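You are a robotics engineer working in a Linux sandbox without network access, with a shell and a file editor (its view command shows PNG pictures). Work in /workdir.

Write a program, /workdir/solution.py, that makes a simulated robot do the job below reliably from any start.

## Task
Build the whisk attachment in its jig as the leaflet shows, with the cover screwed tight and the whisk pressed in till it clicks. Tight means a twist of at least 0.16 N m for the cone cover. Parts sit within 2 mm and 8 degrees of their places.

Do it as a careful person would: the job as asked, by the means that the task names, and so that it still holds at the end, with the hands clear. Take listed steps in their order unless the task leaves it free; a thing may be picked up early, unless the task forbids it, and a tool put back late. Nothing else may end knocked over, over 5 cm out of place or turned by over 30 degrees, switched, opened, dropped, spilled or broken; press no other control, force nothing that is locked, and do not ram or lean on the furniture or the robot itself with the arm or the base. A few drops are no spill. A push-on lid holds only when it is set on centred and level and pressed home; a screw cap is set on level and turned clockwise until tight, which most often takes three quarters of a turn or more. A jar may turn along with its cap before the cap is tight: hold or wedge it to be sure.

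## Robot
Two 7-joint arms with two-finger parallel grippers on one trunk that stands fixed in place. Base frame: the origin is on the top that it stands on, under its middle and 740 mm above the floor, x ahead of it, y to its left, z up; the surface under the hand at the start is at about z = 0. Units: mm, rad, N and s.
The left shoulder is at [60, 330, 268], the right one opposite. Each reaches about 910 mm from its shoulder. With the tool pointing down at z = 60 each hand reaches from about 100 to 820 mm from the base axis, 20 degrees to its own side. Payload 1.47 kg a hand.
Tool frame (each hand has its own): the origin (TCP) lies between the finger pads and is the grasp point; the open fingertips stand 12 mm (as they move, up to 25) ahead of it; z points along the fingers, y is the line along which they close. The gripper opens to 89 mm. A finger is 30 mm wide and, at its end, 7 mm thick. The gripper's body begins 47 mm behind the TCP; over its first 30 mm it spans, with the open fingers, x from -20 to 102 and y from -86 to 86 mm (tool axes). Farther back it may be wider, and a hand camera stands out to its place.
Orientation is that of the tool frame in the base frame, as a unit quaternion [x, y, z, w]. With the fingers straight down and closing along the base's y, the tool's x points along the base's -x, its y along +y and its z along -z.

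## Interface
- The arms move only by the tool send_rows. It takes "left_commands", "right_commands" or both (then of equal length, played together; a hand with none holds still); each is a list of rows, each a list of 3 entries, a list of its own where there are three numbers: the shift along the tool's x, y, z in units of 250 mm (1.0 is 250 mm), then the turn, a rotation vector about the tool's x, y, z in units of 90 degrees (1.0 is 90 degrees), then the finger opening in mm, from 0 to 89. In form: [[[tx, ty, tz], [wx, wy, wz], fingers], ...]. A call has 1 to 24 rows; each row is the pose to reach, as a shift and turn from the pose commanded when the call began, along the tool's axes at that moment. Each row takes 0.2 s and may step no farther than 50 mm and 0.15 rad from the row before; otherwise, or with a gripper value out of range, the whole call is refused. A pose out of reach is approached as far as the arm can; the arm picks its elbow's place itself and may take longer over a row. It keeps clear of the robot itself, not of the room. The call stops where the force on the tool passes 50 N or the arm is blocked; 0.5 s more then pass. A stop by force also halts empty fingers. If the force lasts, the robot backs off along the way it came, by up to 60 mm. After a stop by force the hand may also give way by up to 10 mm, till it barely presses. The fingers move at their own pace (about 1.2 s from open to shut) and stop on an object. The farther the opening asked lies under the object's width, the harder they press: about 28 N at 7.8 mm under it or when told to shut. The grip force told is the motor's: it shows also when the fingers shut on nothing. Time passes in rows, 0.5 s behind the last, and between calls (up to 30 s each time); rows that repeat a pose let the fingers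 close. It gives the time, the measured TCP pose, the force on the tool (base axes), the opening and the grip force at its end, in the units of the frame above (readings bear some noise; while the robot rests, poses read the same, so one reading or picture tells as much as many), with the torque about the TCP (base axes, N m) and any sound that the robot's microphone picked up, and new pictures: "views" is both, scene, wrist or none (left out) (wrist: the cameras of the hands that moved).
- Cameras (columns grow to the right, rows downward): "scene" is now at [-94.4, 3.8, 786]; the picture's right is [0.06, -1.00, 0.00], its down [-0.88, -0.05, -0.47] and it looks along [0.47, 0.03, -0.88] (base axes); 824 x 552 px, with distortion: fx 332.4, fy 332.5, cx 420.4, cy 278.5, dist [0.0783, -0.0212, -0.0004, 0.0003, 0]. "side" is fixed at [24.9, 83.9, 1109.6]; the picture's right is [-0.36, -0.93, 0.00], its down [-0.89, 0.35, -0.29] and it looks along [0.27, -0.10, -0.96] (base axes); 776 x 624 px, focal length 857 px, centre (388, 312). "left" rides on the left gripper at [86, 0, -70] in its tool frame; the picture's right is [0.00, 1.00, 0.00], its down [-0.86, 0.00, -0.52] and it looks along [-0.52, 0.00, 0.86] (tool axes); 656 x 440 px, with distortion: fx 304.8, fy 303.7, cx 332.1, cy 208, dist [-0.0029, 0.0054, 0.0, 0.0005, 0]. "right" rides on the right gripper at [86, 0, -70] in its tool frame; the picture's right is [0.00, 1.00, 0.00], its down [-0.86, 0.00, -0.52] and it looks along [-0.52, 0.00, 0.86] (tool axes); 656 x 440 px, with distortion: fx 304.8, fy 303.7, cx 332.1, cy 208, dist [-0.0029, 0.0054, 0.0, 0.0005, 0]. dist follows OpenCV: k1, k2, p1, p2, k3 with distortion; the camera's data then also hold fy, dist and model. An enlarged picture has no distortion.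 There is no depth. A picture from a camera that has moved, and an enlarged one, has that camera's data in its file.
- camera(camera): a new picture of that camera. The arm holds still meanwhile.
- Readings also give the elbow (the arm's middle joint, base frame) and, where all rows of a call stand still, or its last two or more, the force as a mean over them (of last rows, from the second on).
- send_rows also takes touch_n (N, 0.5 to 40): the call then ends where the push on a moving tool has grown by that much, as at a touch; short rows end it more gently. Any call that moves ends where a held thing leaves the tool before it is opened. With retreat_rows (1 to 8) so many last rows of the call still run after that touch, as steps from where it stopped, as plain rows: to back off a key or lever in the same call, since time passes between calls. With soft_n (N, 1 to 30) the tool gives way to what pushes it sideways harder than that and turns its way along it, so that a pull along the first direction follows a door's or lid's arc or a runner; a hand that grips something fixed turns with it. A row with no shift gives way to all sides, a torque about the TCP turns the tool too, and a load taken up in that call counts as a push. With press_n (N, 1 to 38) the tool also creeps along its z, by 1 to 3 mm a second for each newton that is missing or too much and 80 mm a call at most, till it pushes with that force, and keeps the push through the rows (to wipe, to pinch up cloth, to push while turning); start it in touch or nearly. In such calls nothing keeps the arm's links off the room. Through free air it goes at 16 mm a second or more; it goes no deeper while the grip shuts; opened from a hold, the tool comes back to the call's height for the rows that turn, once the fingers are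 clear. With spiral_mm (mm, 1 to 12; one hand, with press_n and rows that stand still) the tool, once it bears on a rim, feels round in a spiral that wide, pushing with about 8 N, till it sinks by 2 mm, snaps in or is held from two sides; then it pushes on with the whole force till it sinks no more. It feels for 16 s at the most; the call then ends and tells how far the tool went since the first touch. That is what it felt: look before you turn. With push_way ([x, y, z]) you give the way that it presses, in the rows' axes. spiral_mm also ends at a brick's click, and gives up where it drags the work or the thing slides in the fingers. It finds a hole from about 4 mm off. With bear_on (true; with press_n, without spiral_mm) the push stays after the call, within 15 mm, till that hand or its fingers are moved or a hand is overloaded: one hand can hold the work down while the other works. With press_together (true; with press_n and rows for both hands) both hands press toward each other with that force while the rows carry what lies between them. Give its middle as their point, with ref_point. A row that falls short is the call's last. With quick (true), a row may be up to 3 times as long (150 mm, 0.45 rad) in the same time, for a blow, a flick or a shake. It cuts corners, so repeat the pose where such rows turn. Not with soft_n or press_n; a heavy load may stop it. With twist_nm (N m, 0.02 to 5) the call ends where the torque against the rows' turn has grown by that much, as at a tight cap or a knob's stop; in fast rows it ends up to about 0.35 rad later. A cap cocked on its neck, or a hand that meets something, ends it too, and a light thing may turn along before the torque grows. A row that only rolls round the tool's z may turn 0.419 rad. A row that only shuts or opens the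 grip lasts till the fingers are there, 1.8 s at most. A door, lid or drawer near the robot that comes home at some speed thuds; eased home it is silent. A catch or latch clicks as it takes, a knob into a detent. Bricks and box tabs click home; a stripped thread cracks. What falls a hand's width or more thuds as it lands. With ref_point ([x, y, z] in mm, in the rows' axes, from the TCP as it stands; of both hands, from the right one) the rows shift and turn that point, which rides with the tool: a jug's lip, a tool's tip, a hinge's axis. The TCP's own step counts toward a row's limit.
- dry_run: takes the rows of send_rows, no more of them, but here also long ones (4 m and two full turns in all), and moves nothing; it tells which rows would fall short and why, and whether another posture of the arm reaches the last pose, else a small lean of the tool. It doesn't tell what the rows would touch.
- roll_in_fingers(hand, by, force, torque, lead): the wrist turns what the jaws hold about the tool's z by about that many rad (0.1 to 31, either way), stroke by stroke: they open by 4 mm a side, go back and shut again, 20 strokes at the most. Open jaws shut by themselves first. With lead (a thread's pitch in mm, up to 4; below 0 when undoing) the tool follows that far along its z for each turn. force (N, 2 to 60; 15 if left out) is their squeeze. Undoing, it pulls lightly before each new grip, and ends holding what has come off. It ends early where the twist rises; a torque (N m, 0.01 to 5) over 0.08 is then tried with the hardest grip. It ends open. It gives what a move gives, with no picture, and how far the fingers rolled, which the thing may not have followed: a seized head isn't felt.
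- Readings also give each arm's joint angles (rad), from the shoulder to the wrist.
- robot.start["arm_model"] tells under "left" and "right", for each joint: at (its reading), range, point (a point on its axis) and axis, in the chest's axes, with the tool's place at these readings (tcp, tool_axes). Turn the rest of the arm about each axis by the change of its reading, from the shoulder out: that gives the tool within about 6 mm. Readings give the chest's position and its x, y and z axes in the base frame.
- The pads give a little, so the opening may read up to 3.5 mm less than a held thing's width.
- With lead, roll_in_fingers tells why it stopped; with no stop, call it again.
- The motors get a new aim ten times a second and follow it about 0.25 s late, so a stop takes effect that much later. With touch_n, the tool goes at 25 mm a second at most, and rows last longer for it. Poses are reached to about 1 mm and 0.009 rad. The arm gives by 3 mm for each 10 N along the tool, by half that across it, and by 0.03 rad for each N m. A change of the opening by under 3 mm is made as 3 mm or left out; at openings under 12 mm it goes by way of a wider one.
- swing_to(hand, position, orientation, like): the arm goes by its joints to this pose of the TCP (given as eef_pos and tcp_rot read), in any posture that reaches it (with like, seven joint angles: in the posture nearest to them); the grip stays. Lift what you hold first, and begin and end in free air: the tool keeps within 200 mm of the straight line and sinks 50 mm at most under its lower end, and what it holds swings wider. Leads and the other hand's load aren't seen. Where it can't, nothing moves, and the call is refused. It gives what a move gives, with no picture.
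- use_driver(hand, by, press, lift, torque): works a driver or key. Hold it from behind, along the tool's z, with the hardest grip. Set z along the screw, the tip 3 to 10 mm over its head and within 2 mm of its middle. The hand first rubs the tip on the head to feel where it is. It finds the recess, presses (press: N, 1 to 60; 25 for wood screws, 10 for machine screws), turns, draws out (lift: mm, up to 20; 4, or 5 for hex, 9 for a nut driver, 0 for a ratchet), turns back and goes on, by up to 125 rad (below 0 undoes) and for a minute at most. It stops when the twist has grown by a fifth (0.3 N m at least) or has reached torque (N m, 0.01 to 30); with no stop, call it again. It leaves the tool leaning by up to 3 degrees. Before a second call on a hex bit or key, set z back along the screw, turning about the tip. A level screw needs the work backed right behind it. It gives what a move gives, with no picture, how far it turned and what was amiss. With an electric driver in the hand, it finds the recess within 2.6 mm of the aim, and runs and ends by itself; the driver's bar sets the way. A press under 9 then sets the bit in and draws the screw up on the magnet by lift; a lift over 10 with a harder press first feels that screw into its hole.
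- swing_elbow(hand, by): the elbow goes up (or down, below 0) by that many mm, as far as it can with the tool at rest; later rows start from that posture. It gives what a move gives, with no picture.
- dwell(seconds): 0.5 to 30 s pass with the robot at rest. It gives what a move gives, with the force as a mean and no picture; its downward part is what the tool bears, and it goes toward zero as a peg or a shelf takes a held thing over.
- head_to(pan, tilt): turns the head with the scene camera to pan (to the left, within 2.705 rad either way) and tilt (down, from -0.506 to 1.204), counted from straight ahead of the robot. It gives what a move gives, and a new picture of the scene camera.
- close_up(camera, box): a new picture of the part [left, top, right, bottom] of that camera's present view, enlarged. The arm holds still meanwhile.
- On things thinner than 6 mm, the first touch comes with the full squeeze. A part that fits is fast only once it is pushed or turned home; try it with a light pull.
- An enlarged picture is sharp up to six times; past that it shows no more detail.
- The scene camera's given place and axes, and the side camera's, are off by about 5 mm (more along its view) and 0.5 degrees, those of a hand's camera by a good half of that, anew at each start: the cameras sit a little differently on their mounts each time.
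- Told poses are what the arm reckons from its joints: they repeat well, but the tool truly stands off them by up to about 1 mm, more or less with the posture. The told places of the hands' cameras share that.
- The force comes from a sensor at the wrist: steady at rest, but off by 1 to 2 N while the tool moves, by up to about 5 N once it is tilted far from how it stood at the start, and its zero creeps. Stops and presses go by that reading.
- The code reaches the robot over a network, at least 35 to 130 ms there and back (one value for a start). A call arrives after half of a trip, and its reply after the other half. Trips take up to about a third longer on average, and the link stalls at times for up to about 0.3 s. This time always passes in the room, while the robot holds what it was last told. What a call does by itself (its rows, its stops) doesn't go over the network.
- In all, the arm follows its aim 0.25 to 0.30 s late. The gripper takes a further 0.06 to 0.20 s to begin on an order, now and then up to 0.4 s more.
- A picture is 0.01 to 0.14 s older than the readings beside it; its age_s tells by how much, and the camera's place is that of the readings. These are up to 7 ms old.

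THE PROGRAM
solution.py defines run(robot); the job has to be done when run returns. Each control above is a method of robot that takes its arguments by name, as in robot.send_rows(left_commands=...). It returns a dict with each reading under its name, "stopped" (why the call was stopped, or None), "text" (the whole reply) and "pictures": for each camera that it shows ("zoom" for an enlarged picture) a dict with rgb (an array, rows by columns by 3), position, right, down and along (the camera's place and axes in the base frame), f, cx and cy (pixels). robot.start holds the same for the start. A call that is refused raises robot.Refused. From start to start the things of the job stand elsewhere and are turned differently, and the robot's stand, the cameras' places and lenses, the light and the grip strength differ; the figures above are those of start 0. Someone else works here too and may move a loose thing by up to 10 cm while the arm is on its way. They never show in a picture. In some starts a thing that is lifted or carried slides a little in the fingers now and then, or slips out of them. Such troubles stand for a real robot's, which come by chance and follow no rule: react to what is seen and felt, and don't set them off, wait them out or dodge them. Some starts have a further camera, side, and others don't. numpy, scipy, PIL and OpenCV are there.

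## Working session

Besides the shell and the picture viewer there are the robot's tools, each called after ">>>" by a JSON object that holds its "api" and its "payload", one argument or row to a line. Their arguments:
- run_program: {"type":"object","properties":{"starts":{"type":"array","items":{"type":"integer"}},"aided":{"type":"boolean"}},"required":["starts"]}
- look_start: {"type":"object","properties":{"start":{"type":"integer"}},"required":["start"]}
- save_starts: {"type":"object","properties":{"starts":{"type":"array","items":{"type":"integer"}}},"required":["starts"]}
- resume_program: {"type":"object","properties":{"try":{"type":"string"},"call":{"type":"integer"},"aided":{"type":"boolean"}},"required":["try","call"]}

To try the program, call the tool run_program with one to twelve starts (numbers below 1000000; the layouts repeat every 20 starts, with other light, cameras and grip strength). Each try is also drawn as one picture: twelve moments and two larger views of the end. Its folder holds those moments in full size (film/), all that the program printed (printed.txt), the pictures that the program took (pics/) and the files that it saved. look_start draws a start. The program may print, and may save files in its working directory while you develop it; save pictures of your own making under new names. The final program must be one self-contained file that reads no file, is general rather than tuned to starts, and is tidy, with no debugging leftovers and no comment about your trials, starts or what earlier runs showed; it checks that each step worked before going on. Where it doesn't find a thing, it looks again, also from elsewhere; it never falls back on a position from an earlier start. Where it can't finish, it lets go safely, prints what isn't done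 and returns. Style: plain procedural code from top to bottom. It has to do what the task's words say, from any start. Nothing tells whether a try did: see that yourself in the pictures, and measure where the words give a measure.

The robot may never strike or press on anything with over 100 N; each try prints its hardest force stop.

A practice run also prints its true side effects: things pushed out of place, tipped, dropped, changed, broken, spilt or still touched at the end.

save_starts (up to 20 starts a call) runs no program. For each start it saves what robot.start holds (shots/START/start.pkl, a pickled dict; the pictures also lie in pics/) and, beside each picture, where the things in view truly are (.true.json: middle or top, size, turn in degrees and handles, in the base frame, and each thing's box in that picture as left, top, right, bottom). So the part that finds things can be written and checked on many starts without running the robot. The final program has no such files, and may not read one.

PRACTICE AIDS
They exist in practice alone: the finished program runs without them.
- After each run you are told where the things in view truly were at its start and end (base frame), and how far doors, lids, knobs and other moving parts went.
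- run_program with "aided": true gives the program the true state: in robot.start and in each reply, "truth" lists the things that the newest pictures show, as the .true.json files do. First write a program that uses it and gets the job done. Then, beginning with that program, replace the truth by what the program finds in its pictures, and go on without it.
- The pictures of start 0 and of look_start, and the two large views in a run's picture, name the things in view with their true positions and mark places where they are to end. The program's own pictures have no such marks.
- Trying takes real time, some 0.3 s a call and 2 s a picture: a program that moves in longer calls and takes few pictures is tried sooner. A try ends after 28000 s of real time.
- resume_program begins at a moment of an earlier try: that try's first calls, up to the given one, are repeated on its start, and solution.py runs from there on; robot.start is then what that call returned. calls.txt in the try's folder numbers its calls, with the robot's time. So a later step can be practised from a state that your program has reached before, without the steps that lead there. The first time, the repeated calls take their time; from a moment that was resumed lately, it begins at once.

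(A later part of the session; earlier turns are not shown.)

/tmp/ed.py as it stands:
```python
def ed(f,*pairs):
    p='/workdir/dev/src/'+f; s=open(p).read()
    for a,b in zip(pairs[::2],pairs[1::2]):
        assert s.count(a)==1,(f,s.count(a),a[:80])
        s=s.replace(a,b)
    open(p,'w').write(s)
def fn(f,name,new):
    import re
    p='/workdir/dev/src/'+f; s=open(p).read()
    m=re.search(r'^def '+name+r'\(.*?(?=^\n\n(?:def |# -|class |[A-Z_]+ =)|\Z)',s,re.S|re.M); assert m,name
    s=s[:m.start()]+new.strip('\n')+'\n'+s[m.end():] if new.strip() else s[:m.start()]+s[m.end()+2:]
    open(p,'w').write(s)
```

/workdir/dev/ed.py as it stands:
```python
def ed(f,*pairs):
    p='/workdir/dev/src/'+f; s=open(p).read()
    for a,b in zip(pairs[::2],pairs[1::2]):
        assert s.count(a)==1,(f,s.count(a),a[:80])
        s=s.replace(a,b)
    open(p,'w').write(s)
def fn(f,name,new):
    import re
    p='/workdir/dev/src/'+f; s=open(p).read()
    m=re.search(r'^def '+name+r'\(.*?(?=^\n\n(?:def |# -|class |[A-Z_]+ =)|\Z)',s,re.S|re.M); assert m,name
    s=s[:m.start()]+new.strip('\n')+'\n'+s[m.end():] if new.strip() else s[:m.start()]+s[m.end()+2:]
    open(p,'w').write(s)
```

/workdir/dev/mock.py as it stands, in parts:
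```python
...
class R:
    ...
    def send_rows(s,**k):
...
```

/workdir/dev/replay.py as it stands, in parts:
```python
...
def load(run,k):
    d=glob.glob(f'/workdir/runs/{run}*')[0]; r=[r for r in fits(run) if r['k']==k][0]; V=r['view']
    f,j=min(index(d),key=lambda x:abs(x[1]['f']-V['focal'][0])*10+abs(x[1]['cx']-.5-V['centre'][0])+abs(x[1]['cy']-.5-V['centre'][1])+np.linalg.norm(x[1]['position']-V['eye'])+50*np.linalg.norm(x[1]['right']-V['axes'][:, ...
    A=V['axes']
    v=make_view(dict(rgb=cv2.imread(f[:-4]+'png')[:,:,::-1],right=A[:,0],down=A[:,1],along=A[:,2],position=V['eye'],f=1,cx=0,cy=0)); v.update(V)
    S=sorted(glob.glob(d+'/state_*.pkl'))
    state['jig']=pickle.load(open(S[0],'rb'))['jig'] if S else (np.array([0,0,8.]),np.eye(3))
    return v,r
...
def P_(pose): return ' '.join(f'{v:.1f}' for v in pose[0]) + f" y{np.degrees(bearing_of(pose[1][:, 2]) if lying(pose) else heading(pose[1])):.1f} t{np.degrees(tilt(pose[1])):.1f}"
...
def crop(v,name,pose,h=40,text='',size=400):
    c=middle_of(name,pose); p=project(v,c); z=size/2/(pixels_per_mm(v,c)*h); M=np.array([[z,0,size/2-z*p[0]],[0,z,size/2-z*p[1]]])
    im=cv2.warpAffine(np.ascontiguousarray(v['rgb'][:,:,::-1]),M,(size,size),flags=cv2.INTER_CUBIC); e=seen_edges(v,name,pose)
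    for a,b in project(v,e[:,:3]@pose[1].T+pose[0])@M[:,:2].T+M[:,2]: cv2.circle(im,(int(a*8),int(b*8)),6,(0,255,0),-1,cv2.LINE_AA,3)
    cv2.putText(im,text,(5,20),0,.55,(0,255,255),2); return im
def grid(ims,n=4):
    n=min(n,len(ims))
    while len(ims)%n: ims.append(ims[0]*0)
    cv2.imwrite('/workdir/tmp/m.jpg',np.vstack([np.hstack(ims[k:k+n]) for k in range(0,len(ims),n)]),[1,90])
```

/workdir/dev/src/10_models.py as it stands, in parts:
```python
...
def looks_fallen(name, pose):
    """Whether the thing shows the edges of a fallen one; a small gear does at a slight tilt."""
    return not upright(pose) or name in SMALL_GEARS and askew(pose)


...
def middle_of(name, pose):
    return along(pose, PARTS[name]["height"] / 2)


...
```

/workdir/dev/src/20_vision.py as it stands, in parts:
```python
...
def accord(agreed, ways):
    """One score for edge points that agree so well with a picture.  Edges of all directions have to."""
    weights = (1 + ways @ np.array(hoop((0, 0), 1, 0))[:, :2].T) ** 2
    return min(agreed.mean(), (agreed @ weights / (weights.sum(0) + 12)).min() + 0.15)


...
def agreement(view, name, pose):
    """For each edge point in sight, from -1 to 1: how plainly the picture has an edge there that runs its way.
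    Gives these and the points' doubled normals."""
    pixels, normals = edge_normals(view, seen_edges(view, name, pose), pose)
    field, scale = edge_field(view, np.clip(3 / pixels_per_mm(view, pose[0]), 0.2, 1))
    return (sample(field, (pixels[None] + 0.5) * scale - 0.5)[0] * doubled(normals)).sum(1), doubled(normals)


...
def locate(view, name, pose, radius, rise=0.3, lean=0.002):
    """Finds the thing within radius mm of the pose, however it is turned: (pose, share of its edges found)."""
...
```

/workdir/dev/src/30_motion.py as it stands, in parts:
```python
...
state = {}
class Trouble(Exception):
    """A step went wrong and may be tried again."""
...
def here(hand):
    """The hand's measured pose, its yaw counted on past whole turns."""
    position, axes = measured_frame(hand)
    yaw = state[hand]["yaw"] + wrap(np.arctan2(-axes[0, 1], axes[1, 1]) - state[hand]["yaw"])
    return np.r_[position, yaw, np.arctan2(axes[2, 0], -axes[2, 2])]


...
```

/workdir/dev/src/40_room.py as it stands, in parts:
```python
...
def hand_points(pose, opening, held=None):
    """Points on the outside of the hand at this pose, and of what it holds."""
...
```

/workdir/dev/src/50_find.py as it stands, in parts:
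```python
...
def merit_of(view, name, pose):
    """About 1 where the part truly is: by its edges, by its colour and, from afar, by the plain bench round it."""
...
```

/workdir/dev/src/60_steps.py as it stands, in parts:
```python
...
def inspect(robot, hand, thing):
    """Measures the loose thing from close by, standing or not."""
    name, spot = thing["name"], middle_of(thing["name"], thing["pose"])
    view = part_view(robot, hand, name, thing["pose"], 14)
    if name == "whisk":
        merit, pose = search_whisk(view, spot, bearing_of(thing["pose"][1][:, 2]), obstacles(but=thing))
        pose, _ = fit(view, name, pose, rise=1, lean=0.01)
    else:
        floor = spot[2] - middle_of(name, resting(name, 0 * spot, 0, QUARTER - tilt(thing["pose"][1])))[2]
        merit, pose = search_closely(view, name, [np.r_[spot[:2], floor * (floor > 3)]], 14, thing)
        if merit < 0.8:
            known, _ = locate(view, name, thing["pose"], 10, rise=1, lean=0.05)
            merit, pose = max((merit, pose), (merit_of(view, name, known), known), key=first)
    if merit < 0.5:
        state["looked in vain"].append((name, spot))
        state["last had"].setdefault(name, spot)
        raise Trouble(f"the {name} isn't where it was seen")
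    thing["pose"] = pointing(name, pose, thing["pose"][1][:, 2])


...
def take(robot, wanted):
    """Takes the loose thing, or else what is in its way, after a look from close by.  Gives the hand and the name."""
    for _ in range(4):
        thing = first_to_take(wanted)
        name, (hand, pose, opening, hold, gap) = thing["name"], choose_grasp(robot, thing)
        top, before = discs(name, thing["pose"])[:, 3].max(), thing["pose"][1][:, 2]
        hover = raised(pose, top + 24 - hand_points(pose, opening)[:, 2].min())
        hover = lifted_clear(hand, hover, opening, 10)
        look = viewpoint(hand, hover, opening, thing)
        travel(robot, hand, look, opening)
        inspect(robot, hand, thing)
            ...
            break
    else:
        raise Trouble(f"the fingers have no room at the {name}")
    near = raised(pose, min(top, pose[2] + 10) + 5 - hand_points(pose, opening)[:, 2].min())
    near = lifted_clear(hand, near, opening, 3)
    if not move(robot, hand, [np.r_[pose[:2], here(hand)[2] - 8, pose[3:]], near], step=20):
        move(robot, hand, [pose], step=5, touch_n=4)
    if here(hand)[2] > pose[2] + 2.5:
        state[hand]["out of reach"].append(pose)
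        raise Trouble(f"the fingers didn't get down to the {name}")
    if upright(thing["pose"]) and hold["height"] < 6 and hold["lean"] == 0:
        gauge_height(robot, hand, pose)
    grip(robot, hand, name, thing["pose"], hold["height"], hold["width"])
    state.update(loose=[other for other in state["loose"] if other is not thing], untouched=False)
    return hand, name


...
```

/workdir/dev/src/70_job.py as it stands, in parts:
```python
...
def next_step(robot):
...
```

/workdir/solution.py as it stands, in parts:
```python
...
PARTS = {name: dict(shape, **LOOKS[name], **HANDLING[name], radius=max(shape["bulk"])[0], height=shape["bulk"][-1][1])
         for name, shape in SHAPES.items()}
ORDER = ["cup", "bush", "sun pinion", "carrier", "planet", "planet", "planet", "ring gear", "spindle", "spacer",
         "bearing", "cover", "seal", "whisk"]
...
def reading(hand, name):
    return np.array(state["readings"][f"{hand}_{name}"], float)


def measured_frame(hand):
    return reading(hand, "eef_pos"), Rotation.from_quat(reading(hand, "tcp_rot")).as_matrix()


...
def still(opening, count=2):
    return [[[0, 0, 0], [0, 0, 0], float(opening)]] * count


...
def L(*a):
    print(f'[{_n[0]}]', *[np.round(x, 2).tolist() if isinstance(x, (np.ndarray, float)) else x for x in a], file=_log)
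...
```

```bash
cd /workdir; export OMP_NUM_THREADS=1; cat > tmp/q1.py <<'E'
exec(open('dev/replay.py').read())
ims=[]
for run,k in (('056_start256',54),('056_start256',55),('056_start256',61)):
    v,r=load(run,k); name='planet'; pose=r['out']
    agreed,ways=agreement(v,name,pose)
    print(k,P_(pose),round(merit_of(v,name,pose),2),'accord',round(accord(agreed,ways),2),'mean',agreed.mean().round(2),len(agreed),looks_fallen(name,pose))
    ims.append(crop(v,name,pose,h=20,text=f'{run} {k}',size=480))
grid(ims,3)
E
python tmp/q1.py; cat dev/src/20_vision.py | sed -n 60,199p
```

```text
54 172.6 250.3 0.0 y14.0 t0.0 0.73 accord 0.44 mean 0.52 97 False
55 172.9 240.9 2.4 y102.8 t17.8 0.76 accord 0.42 mean 0.42 129 True
61 172.6 251.0 -0.2 y14.0 t0.4 0.74 accord 0.45 mean 0.53 97 False
    if name in PARTS and name != "whisk" and looks_fallen(name, pose):
        edges = edges[np.unique(pixels // (0.9 * pixels_per_mm(view, position)) @ [1, 1j], return_index=True)[1]]
    return edges


def edge_normals(view, edges, pose):
    position, rotation = pose
    points = edges[:, :3] @ rotation.T + position
    pixels = project(view, points)
    tangents = project(view, points + 0.05 * edges[:, 3:] @ rotation.T) - pixels
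    tangents /= np.linalg.norm(tangents, axis=1, keepdims=True) + 1e-9
    return pixels, tangents[:, ::-1] * [-1, 1]


def snap(view, edges, pose, reach):
    """For each edge point: the picture's edge near it (within reach pixels), its normal and a weight."""
    pixels, normals = edge_normals(view, edges, pose)
    steps = np.arange(-np.ceil(reach) - 1, np.ceil(reach) + 1.1, 0.5)
    line = pixels[:, None] + steps[:, None] * normals[:, None]
    aside = 1.5 * normals[:, None, ::-1] * [-1, 1]
    shades = sum(sample(view["image"], line + k * aside) for k in (-1, 0, 1)) / 3
    slope = np.linalg.norm(shades[:, 2:] - shades[:, :-2], axis=2)
    inner, steps = slope[:, 1:-1], steps[2:-2]
    merit = np.sqrt(inner) * (inner >= slope[:, 2:]) * (inner >= slope[:, :-2]) * np.exp(-(steps / reach) ** 2)
    rows, best = np.arange(len(pixels)), merit.argmax(1)
    a, b, c = slope[rows, best], slope[rows, best + 1], slope[rows, best + 2]
    offset = np.clip(steps[best] + 0.25 * (a - c) / np.minimum(a - 2 * b + c, -1e-6), -reach - 1, reach + 1)
    weight = np.clip((b - 1.3 * view["grain"]) / (3 + 2 * view["grain"]), 0, 1) * (merit.max(1) > 0)
    return pixels + offset[:, None] * normals, normals, weight


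def solve(misses, start, slack, guess, soft):
    """One robust Gauss-Newton step from guess; each unknown is tied to start within its slack."""
    now = misses(guess)
    jacobian = np.stack([(misses(guess + 1e-4 * unit) - now) / 1e-4 for unit in np.eye(len(guess))], 1)
    tie = (3 * soft / np.asarray(slack, float)) ** 2
    step = np.zeros(len(guess))
    for _ in range(5):
        weighted = jacobian.T / (1 + ((now + jacobian @ step) / soft) ** 2)
        step = -np.linalg.solve(weighted @ jacobian + np.diag(tie), weighted @ now + tie * (guess - start))
    return guess + step


def nudged(pose, change, pivot):
    """The pose shifted by change[:3] and turned by change[3:] about the point pivot mm up its axis."""
    position, rotation = pose
    turned = Rotation.from_rotvec(change[3:]).as_matrix() @ rotation
    return position + change[:3] + pivot * (rotation[:, 2] - turned[:, 2]), turned


def fit(view, name, pose, rise=0.3, lean=0.002, reach=1.0):
    """Lays the thing's edges on the picture's.  rise and lean say how far its height and tilt may be off, reach
    how far (mm) its edges.  Gives the pose and the share of its edges that were found."""
    part = PARTS.get(name, dict(height=0, folds=2))
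    slack = [5, 5, rise, lean, lean, 0.3 if part["folds"] or lying(pose) else 1e-4]
    pivot, change, share = min(part["height"], 45) * 0.7, np.zeros(6), 0.0
    for pixels in np.geomspace(max(3, reach * pixels_per_mm(view, pose[0])), 2, 6).tolist() + [2]:
        edges = seen_edges(view, name, nudged(pose, change, pivot))
        if len(edges) < 25:
            return pose, 0.0
        found, normals, weight = snap(view, edges, nudged(pose, change, pivot), pixels)

        def misses(trial):
            position, rotation = nudged(pose, trial, pivot)
            return ((project(view, edges[:, :3] @ rotation.T + position) - found) * normals).sum(1)

        change = solve(lambda trial: weight * misses(trial), np.zeros(6), slack, change, pixels / 4)
        share = np.mean(np.minimum(2 * weight, 1) * (np.abs(misses(change)) < 1.2))
    return nudged(pose, change, pivot), share


def doubled(ways):
    """The vectors at twice their angles, so that opposite ones agree."""
    return np.stack([ways[..., 0] ** 2 - ways[..., 1] ** 2, 2 * ways[..., 0] * ways[..., 1]], -1)


def edge_field(view, scale):
    """The picture's edges at a reduced scale, each as a vector at twice its angle and of length up to 1."""
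    key = round(scale, 1)
    fields = view.setdefault("fields", {})
    if key not in fields:
        image = cv2.resize(view["image"], None, fx=key, fy=key, interpolation=cv2.INTER_AREA)
        gx, gy = cv2.Scharr(image, -1, 1, 0) / 32, cv2.Scharr(image, -1, 0, 1) / 32
        field = np.dstack([(gx * gx - gy * gy).sum(2), (2 * gx * gy).sum(2)])
        energy = (gx * gx + gy * gy).sum(2)
        fields[key] = cv2.GaussianBlur(field / (energy + 9 + 4 * np.median(energy))[..., None], (0, 0), 0.6)
    return fields[key], key


def accord(agreed, ways):
    """One score for edge points that agree so well with a picture.  Edges of all directions have to."""
    weights = (1 + ways @ np.array(hoop((0, 0), 1, 0))[:, :2].T) ** 2
    return min(agreed.mean(), (agreed @ weights / (weights.sum(0) + 12)).min() + 0.15)


def match(view, name, pose, radius, fineness=3.0):
    """Slides the thing level by up to radius mm to where its edges agree best with the picture: (score, pose)."""
    position, rotation = pose
    edges = seen_edges(view, name, pose)
    if len(edges) < 25:
        return 0.0, pose
    middle = position + rotation @ edges[:, :3].mean(0)
    field, scale = edge_field(view, np.clip(fineness / pixels_per_mm(view, middle), 0.1, 1))
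    pixels, normals = edge_normals(view, edges, pose)
    cells, ways = np.round((pixels + 0.5) * scale - 0.5).astype(int), doubled(normals)
    low, room = cells.min(0), int(radius * pixels_per_mm(view, middle) * scale) + 1
    template = np.zeros(tuple(cells.max(0) - low + 1)[::-1] + (2,), np.float32)
    np.add.at(template, (cells[:, 1] - low[1], cells[:, 0] - low[0]), ways)
    shift = np.float32([[1, 0, room - low[0]], [0, 1, room - low[1]]])
    window = cv2.warpAffine(field, shift, (template.shape[1] + 2 * room, template.shape[0] + 2 * room))
    best = np.array(cv2.minMaxLoc(cv2.matchTemplate(window, template, cv2.TM_CCORR))[3])
    columns, rows = (cells - low + best).T
    moved = on_plane(view, project(view, middle) + (best - room) / scale, middle[2])
    agreed = (window[rows, columns] * ways).sum(1)
    return agreed.mean() if name == "whisk" else accord(agreed, ways), (position + moved - middle, rotation)


def agreement(view, name, pose):
    """For each edge point in sight, from -1 to 1: how plainly the picture has an edge there that runs its way.
    Gives these and the points' doubled normals."""
    pixels, normals = edge_normals(view, seen_edges(view, name, pose), pose)
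    field, scale = edge_field(view, np.clip(3 / pixels_per_mm(view, pose[0]), 0.2, 1))
    return (sample(field, (pixels[None] + 0.5) * scale - 0.5)[0] * doubled(normals)).sum(1), doubled(normals)


def turned_round(pose, folds, count):
    """The pose, and that many in all that differ from it by a turn about its axis."""
    return [(pose[0], pose[1] @ spin(TURN / folds * k / count)) for k in range(count)] if folds else [pose]


def locate(view, name, pose, radius, rise=0.3, lean=0.002):
    """Finds the thing within radius mm of the pose, however it is turned: (pose, share of its edges found)."""
    folds = PARTS[name]["folds"] if name in PARTS else 0
    for reach in (radius, 2.0) if radius > 4 else (radius,):
        _, pose = max((match(view, name, turned, reach) for turned in turned_round(pose, folds, 6)), key=first)
    pose, share = fit(view, name, pose, rise, lean, 0.7)
    if folds in (2, 3) and share > 0.3:
        pose = max(turned_round(pose, folds, 45), key=lambda turned: np.sum(agreement(view, name, turned)[0] - 0.25))
        pose, share = fit(view, name, pose, rise, lean, 0.7)
    return pose, share
```

View /workdir/tmp/m.jpg

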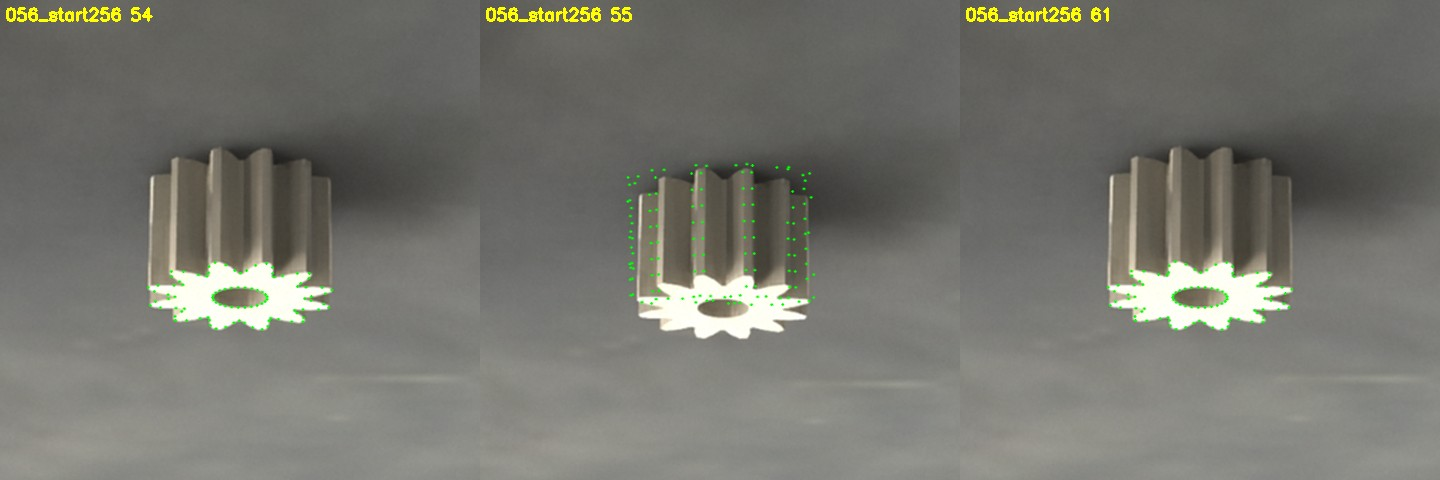

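```bash
cd /workdir; export OMP_NUM_THREADS=1; cat > tmp/e.py <<'E'
exec(open('dev/ed.py').read())
ed('60_steps.py',
'''            known, _ = locate(view, name, thing["pose"], 10, rise=1, lean=0.05)
            merit, pose = max((merit, pose), (merit_of(view, name, known), known), key=first)
''',
'''            known, share = locate(view, name, thing["pose"], 10, rise=1, lean=0.05)
            merit, pose = max((merit, pose), (merit_of(view, name, known) + 0.2 * (share > 0.9), known), key=first)
''',
'''        state[hand]["out of reach"].append(pose)
        raise Trouble(f"the fingers didn't get down to the {name}")
''',
'''        state[hand]["out of reach"].append(pose)
        in_cup = np.linalg.norm((middle_of(name, thing["pose"]) - state["jig"][0])[:2]) < 20
        if not in_cup or hand_points(here(hand), opening)[:, 2].min() > top - 4:
            raise Trouble(f"the fingers didn't get down to the {name}")
''',
'''    """Takes the loose thing, or else what is in its way, after a look from close by.  Gives the hand and the name."""
''',
'''    """Takes the loose thing, or else what is in its way, after a look from close by.  What lies in the cup is taken
    as deep as the rim lets the fingers go.  Gives the hand and the name."""
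''')
E
python tmp/e.py; cat dev/build.py; cat dev/drops.py | head -80; ls runs/056_start263/state*; sed -n 92,97p runs/056_start263/calls.txt | cut -c1-150
```

```text
import sys,glob,base64,zlib
# build.py [extra.py ...] [--resume run call] [--final]
a=sys.argv[1:]
src=''.join(open(f).read() for f in sorted(glob.glob('/workdir/dev/src/*.py')))
if '--final' in a:
    open('/workdir/solution.py','w').write(src.rstrip()+'\n'); sys.exit()
res='None'
if '--resume' in a:
    i=a.index('--resume'); run,call=a[i+1],int(a[i+2]); del a[i:i+3]
    res=repr((call,base64.b64encode(zlib.compress(open(glob.glob(f'/workdir/runs/{run}*')[0]+f'/state_{call}.pkl','rb').read())).decode()))
open('/workdir/solution.py','w').write(src+''.join(open(f).read() for f in a)+f'\nRESUME = {res}\n'+open('/workdir/dev/debug.py').read())

# ======== dev only: drops parts on purpose to exercise the recovery
_D = dict(rng=None, plan={}, gone=0.0, was=None)
def _inject(r, kw):
    hand = 'left' if 'left_commands' in kw else 'right'; rows = kw[hand + '_commands']; held = state[hand]['held']
    if _D['rng'] is None:
        _D['rng'] = np.random.default_rng(int(abs(np.sum(r.start['pictures']['scene']['rgb'].astype(int)))) + DROP_SEED)
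        _D['plan'] = {n: _D['rng'].uniform(*DROP_RANGE) for n in PARTS if _D['rng'].random() < DROP_P.get(n, DROP_P['*'])}
        L('PLAN', {k: round(v) for k, v in _D['plan'].items()})
    if not held: _D['gone'] = 0.0; return None
    if held['name'] not in _D['plan'] or 'press_n' in kw: return None
    pts = np.array([[0, 0, 0]] + [row[0] for row in rows]) * 250
    run = _D['gone'] + np.linalg.norm(np.diff(pts, axis=0), axis=1).cumsum()
    _D['gone'] = run[-1]
    if run[-1] < _D['plan'][held['name']]: return None
    k = int(np.argmax(run >= _D['plan'].pop(held['name'])))
    k = max(k - 1, 0)
    wide = min(float(reading(hand, 'width')) + 7, 89)
    new = rows[:k] + [[a, b, wide] for a, b, _ in (rows + rows[-1:] * 3)[k:min(k + 3, 24)]]
    r.send_rows(**{hand + '_commands': new}); _n[0] += 1
    out = r.send_rows(**{hand + '_commands': still(state[hand]['opening'])})
    L('DROPPED', held['name'], 'row', k, 'of', len(rows), out[hand + '_eef_pos'], 'w', out[hand + '_width'], out.get('heard'))
    if held['name'] != 'seal' and out[hand + '_width'] < 1.5: out['stopped'] = 'the held thing left the tool'
    return out
DROP_SEED, DROP_RANGE, DROP_P = 2, (40, 280), {"*": 0.4}
runs/056_start263/state_100.pkl
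runs/056_start263/state_117.pkl
runs/056_start263/state_125.pkl
runs/056_start263/state_142.pkl
runs/056_start263/state_148.pkl
runs/056_start263/state_165.pkl
runs/056_start263/state_170.pkl
runs/056_start263/state_45.pkl
runs/056_start263/state_64.pkl
runs/056_start263/state_78.pkl
runs/056_start263/state_94.pkl
92 219.4 s close_up
93 224.6 s send_rows
94 224.6 s close_up
95 228.5 s send_rows
96 233.6 s send_rows
97 234.8 s send_rows
```

```bash
cd /workdir; cat > tmp/x_bush.py <<'E'

def resumed(robot):
    state['readings'] = robot.start
    for _ in range(12):
        if len(state['fitted']) >= 2: break
        try: next_step(robot)
        except (Trouble, robot.Refused) as trouble:
            print(f"Looking again: {trouble}"); state["surveyed"] = False
    print('fitted', len(state['fitted']))
E
python dev/build.py tmp/x_bush.py --resume 056_start263 94
```

```text
(no output)
```

>>> {"api": "resume_program", "payload": {
  "try": "056_start263",
  "call": 94
}}

```text
start 263: the program ran to its end; ended at 288 s after 35 calls; force stops 0; side effects: none; picture: runs/057_start263/film.png
truly, at the start (base frame, mm): gearbox cup middle [149.0, 206.0, 12.0], turned 130.0 degrees; wide bush middle [355.0, 203.0, 4.0], turned -149.0 degrees; sun pinion middle [187.0, -11.0, 15.0], turned 89.0 degrees; planet carrier middle [271.0, -147.0, 11.0], turned -33.0 degrees; planet gear middle [199.0, 41.0, 5.0], turned -129.0 degrees; planet gear middle [336.0, 118.0, 5.0], turned 177.0 degrees; planet gear middle [215.0, -174.0, 5.0], turned -29.0 degrees; ring gear middle [289.0, 234.0, 9.0], turned 97.0 degrees; output spindle middle [255.0, 154.0, 20.0], turned 115.0 degrees; spacer middle [380.0, -15.0, 4.0], turned -27.0 degrees; spindle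 bearing middle [137.0, -262.0, 4.0], turned 167.0 degrees; cone cover middle [97.0, 53.0, 26.0], turned -169.0 degrees; splash seal middle [375.0, 295.0, 4.0], turned -77.0 degrees; balloon whisk middle [322.0, 59.0, 21.0], turned -180.0 degrees; leaflet middle [533.0, 25.0, 133.0], turned -91.0 degrees; whisk holder middle [350.0, -200.0, 8.0], turned -90.0 degrees
truly, at the end (base frame, mm): gearbox cup middle [280.0, 0.0, 20.0], turned 90.0 degrees; wide bush middle [281.0, 0.0, 28.0], turned 121.0 degrees; sun pinion middle [187.0, -11.0, 15.0], turned 89.0 degrees; planet carrier middle [271.0, -147.0, 11.0], turned -33.0 degrees; planet gear middle [199.0, 41.0, 5.0], turned -129.0 degrees; planet gear middle [336.0, 118.0, 5.0], turned 177.0 degrees; planet gear middle [215.0, -174.0, 5.0], turned -29.0 degrees; ring gear middle [289.0, 234.0, 9.0], turned 97.0 degrees; output spindle middle [255.0, 154.0, 20.0], turned 115.0 degrees; spacer middle [380.0, -15.0, 4.0], turned -27.0 degrees; spindle bearing middle [137.0, -262.0, 4.0], turned 167.0 degrees; cone cover middle [97.0, 53.0, 26.0], turned -169.0 degrees; splash seal middle [375.0, 295.0, 4.0], turned -77.0 degrees; balloon whisk middle [138.0, -128.0, 15.0], turned 92.0 degrees; leaflet middle [533.0, 25.0, 133.0], turned -91.0 degrees; whisk holder middle [350.0, -200.0, 8.0], turned -90.0 degrees
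fitted 2
```

```bash
cd /workdir; grep -v srch runs/057_start263/log.txt | grep -v "fit .* s 0\.[0-7]" | cut -c1-170
```

```text
[94] >> take bush
[95] send r 228.8 330.2 -460.7 319.6 y-74.3 l-0.1 F 0.4 -0.7 -0.5 T -0.01 q -0.2 -0.6 -0.2 2.3 -0.1 1.4 -2.2 g 0.1 w 89.0  
[96] send l 233.2 282.0 -12.5 91.6 y90.2 l0.1 F -0.1 -0.2 0.1 T -0.01 q -0.1 0.1 1.1 2.5 -0.1 0.7 -0.5 g 0.1 w 33.9  
[97]   fit 10 bush 279.9 -5.0 29.6 y90.3 t54.2 s 0.93
[97]   fit 11 bush 279.9 -4.8 29.5 y90.2 t53.4 s 0.94
[98] send l 236.9 279.7 -11.5 71.6 y89.7 l-0.0 F -0.2 -0.3 0.3 T -0.01 q -0.1 0.2 1.1 2.5 -0.2 0.6 -0.4 g 0.1 w 33.9  
[99] send l 238.6 280.5 -11.0 56.5 y89.7 l-0.0 F -0.5 -0.3 1.4 T -0.01 q -0.1 0.2 1.0 2.5 -0.3 0.6 -0.3 g 1.0 w 33.9 touch=4 stopped in row 5 (left hand): TOUCH
[100] send l 240.2 280.1 -11.3 57.0 y89.6 l0.0 F -2.4 -0.2 2.9 T 0.02 q -0.1 0.2 1.0 2.5 -0.3 0.6 -0.3 g 28.0 w 19.5  
[100] >> put_down left
[101] send l 241.7 281.6 -10.9 74.7 y89.6 l0.1 F 0.0 -0.2 -0.1 T -0.02 q -0.1 0.1 1.1 2.5 -0.2 0.6 -0.4 g 28.2 w 19.5  
[102] dry every row is in reach
[103] send l 247.0 430.9 350.5 51.0 y48.5 l12.8 F 0.0 -0.2 -0.1 T -0.03 q -0.7 0.1 0.6 2.5 0.1 0.7 -2.5 g 27.9 w 19.5  
[104] send l 251.5 338.1 366.0 43.6 y79.0 l68.6 F 0.1 -0.5 0.0 T -0.07 q -1.2 0.6 0.5 2.3 0.5 1.3 -2.7 g 27.9 w 19.5  
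[105] send l 253.7 338.9 366.4 28.7 y79.1 l68.6 F -0.3 0.0 0.9 T -0.06 q -1.1 0.6 0.5 2.3 0.5 1.3 -2.7 g 28.6 w 19.5 touch=3 stopped in row 8 (left hand): TOUCH
[106] send l 254.9 338.7 365.3 28.7 y79.0 l68.6 F -0.1 -0.4 0.1 T -0.04 q -1.1 0.6 0.5 2.3 0.5 1.3 -2.7 g 0.2 w 24.3  
[107] send l 256.0 338.5 365.6 36.8 y79.0 l68.6 F 0.2 -0.3 0.3 T -0.08 q -1.1 0.6 0.5 2.3 0.5 1.3 -2.7 g 0.1 w 24.3  
[108] send l 257.0 338.6 366.1 36.8 y79.0 l68.6 F 0.0 -0.3 0.0 T -0.05 q -1.2 0.6 0.5 2.3 0.5 1.3 -2.7 g 0.0 w 29.1  
[108] MARK 1 fitted
[108] >> take bush
[109] dry every row is in reach
[110] send l 262.5 332.3 333.9 70.2 y79.5 l-8.4 F -0.1 -0.1 0.1 T 0.0 q -0.8 -0.6 1.1 2.9 0.7 0.7 -2.1 g 0.1 w 34.6  
[111] send l 263.4 332.5 333.8 70.3 y79.5 l-8.4 F -0.1 -0.1 0.0 T 0.0 q -0.8 -0.6 1.1 2.9 0.7 0.7 -2.1 g 0.0 w 34.6  
[113] send l 268.0 338.6 355.1 58.1 y23.2 l-0.1 F -0.2 -0.1 0.3 T 0.0 q -0.5 -0.3 0.5 2.9 0.3 0.5 -3.0 g 0.1 w 34.6  
[115] send l 269.2 337.4 355.0 37.7 y23.1 l0.2 F 0.0 -0.2 0.2 T 0.0 q -0.5 -0.2 0.5 2.9 0.2 0.4 -3.0 g 0.1 w 34.6  
[116] send l 270.2 338.4 354.9 30.2 y23.1 l0.1 F -0.2 -0.3 0.2 T 0.0 q -0.5 -0.2 0.5 2.9 0.2 0.4 -3.0 g 0.0 w 34.6 touch=4 
[117] send l 271.9 338.6 355.0 24.4 y23.1 l-0.3 F -0.1 -0.1 0.7 T 0.0 q -0.5 -0.2 0.5 2.9 0.2 0.4 -3.0 g 0.0 w 34.6 touch=3 stopped in row 5 (left hand): TOUCH
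[118] send l 273.1 338.6 355.0 28.7 y23.1 l-0.4 F -0.1 -0.2 0.0 T -0.01 q -0.5 -0.2 0.5 2.9 0.2 0.4 -3.0 g 0.0 w 34.6  
[119] send l 274.8 338.7 355.1 28.8 y23.1 l-0.4 F 0.0 -0.3 0.0 T -0.01 q -0.5 -0.2 0.5 2.9 0.2 0.4 -3.0 g 27.5 w 19.5  
[119] >> line_up left 0
[120] send l 279.2 313.7 11.1 74.2 y18.6 l0.2 F -0.2 -0.1 -0.1 T 0.0 q -0.0 0.1 0.9 2.5 -0.1 0.6 -1.8 g 27.8 w 19.5  
[121]   fit 14 bush 313.6 10.8 45.1 y-4.4 t0.4 s 0.87
[123] send l 281.5 280.7 0.5 66.2 y18.6 l0.2 F -0.2 0.0 0.0 T -0.01 q 0.0 0.1 1.0 2.5 -0.1 0.6 -1.7 g 27.7 w 19.5  
[124] send l 282.8 279.5 0.2 57.5 y18.5 l-0.5 F -0.2 0.0 0.1 T 0.0 q -0.0 0.1 1.0 2.5 -0.2 0.6 -1.7 g 27.7 w 19.5 touch=7 
[125] send l 284.0 279.5 0.2 57.6 y18.5 l-0.5 F -0.1 -0.1 0.2 T -0.01 q -0.0 0.1 1.0 2.5 -0.2 0.6 -1.7 g 0.1 w 23.7  
[126] send l 284.8 279.7 0.3 65.2 y18.5 l-0.5 F -0.2 -0.1 -0.1 T -0.01 q -0.0 0.1 1.0 2.5 -0.2 0.6 -1.7 g 0.1 w 23.7  
[127] send l 285.8 279.8 0.3 65.2 y18.5 l-0.5 F -0.2 -0.1 0.0 T -0.01 q -0.0 0.1 1.0 2.5 -0.2 0.6 -1.7 g 0.0 w 28.5  
[128] send l 287.5 316.2 11.6 72.7 y18.5 l0.1 F -0.4 -0.1 0.0 T 0.0 q -0.1 0.1 1.0 2.5 -0.2 0.6 -1.8 g 0.0 w 28.5  
[129]   fit 17 bush 280.6 0.2 23.8 y-4.5 t0.2 s 0.93
[129] MARK 2 fitted
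```

```bash
cd /workdir; cp -r dev/src dev/src_bak13; cat > dev/drops2.py <<'E'

# ======== dev only: drops parts on purpose near the jig to exercise the recovery
_D = dict(rng=None, plan={})
def _inject(r, kw):
    hand = 'left' if 'left_commands' in kw else 'right'; rows = kw[hand + '_commands']; held = state[hand]['held']
    if _D['rng'] is None:
        g = _D['rng'] = np.random.default_rng(int(abs(np.sum(r.start['pictures']['scene']['rgb'].astype(int)))) + 7)
        names = [n for n in PARTS if n != 'whisk']
        _D['plan'] = {n: g.uniform(5, 85) for n in g.choice(names, 3, replace=False).tolist()}
        L('PLAN', {k: round(v) for k, v in _D['plan'].items()})
    if not held or held['name'] not in _D['plan'] or 'press_n' in kw or 'touch_n' in kw: return None
    if held['name'] != ORDER[len(state['fitted'])]: return None
    position, axes = measured_frame(hand)
    pts = position + (np.array([row[0] for row in rows]) * 250) @ axes.T
    near = np.linalg.norm((pts - state['jig'][0])[:, :2], axis=1) < _D['plan'][held['name']]
    if not near.any(): return None
    _D['plan'].pop(held['name'])
    k = max(int(np.argmax(near)) - 1, 0)
    wide = min(float(reading(hand, 'width')) + 7, 89)
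    new = rows[:k] + [[a, b, wide] for a, b, _ in (rows + rows[-1:] * 3)[k:min(k + 3, 24)]]
    r.send_rows(**{hand + '_commands': new}); _n[0] += 1
    out = r.send_rows(**{hand + '_commands': still(state[hand]['opening'])})
    L('DROPPED', held['name'], 'row', k, 'of', len(rows), out[hand + '_eef_pos'], 'w', out[hand + '_width'], out.get('heard'))
    if held['name'] != 'seal' and out[hand + '_width'] < 1.5: out['stopped'] = 'the held thing left the tool'
    return out
E
python dev/build.py dev/drops2.py; python -c "import ast;ast.parse(open('solution.py').read())"
```

```text
(no output)
```

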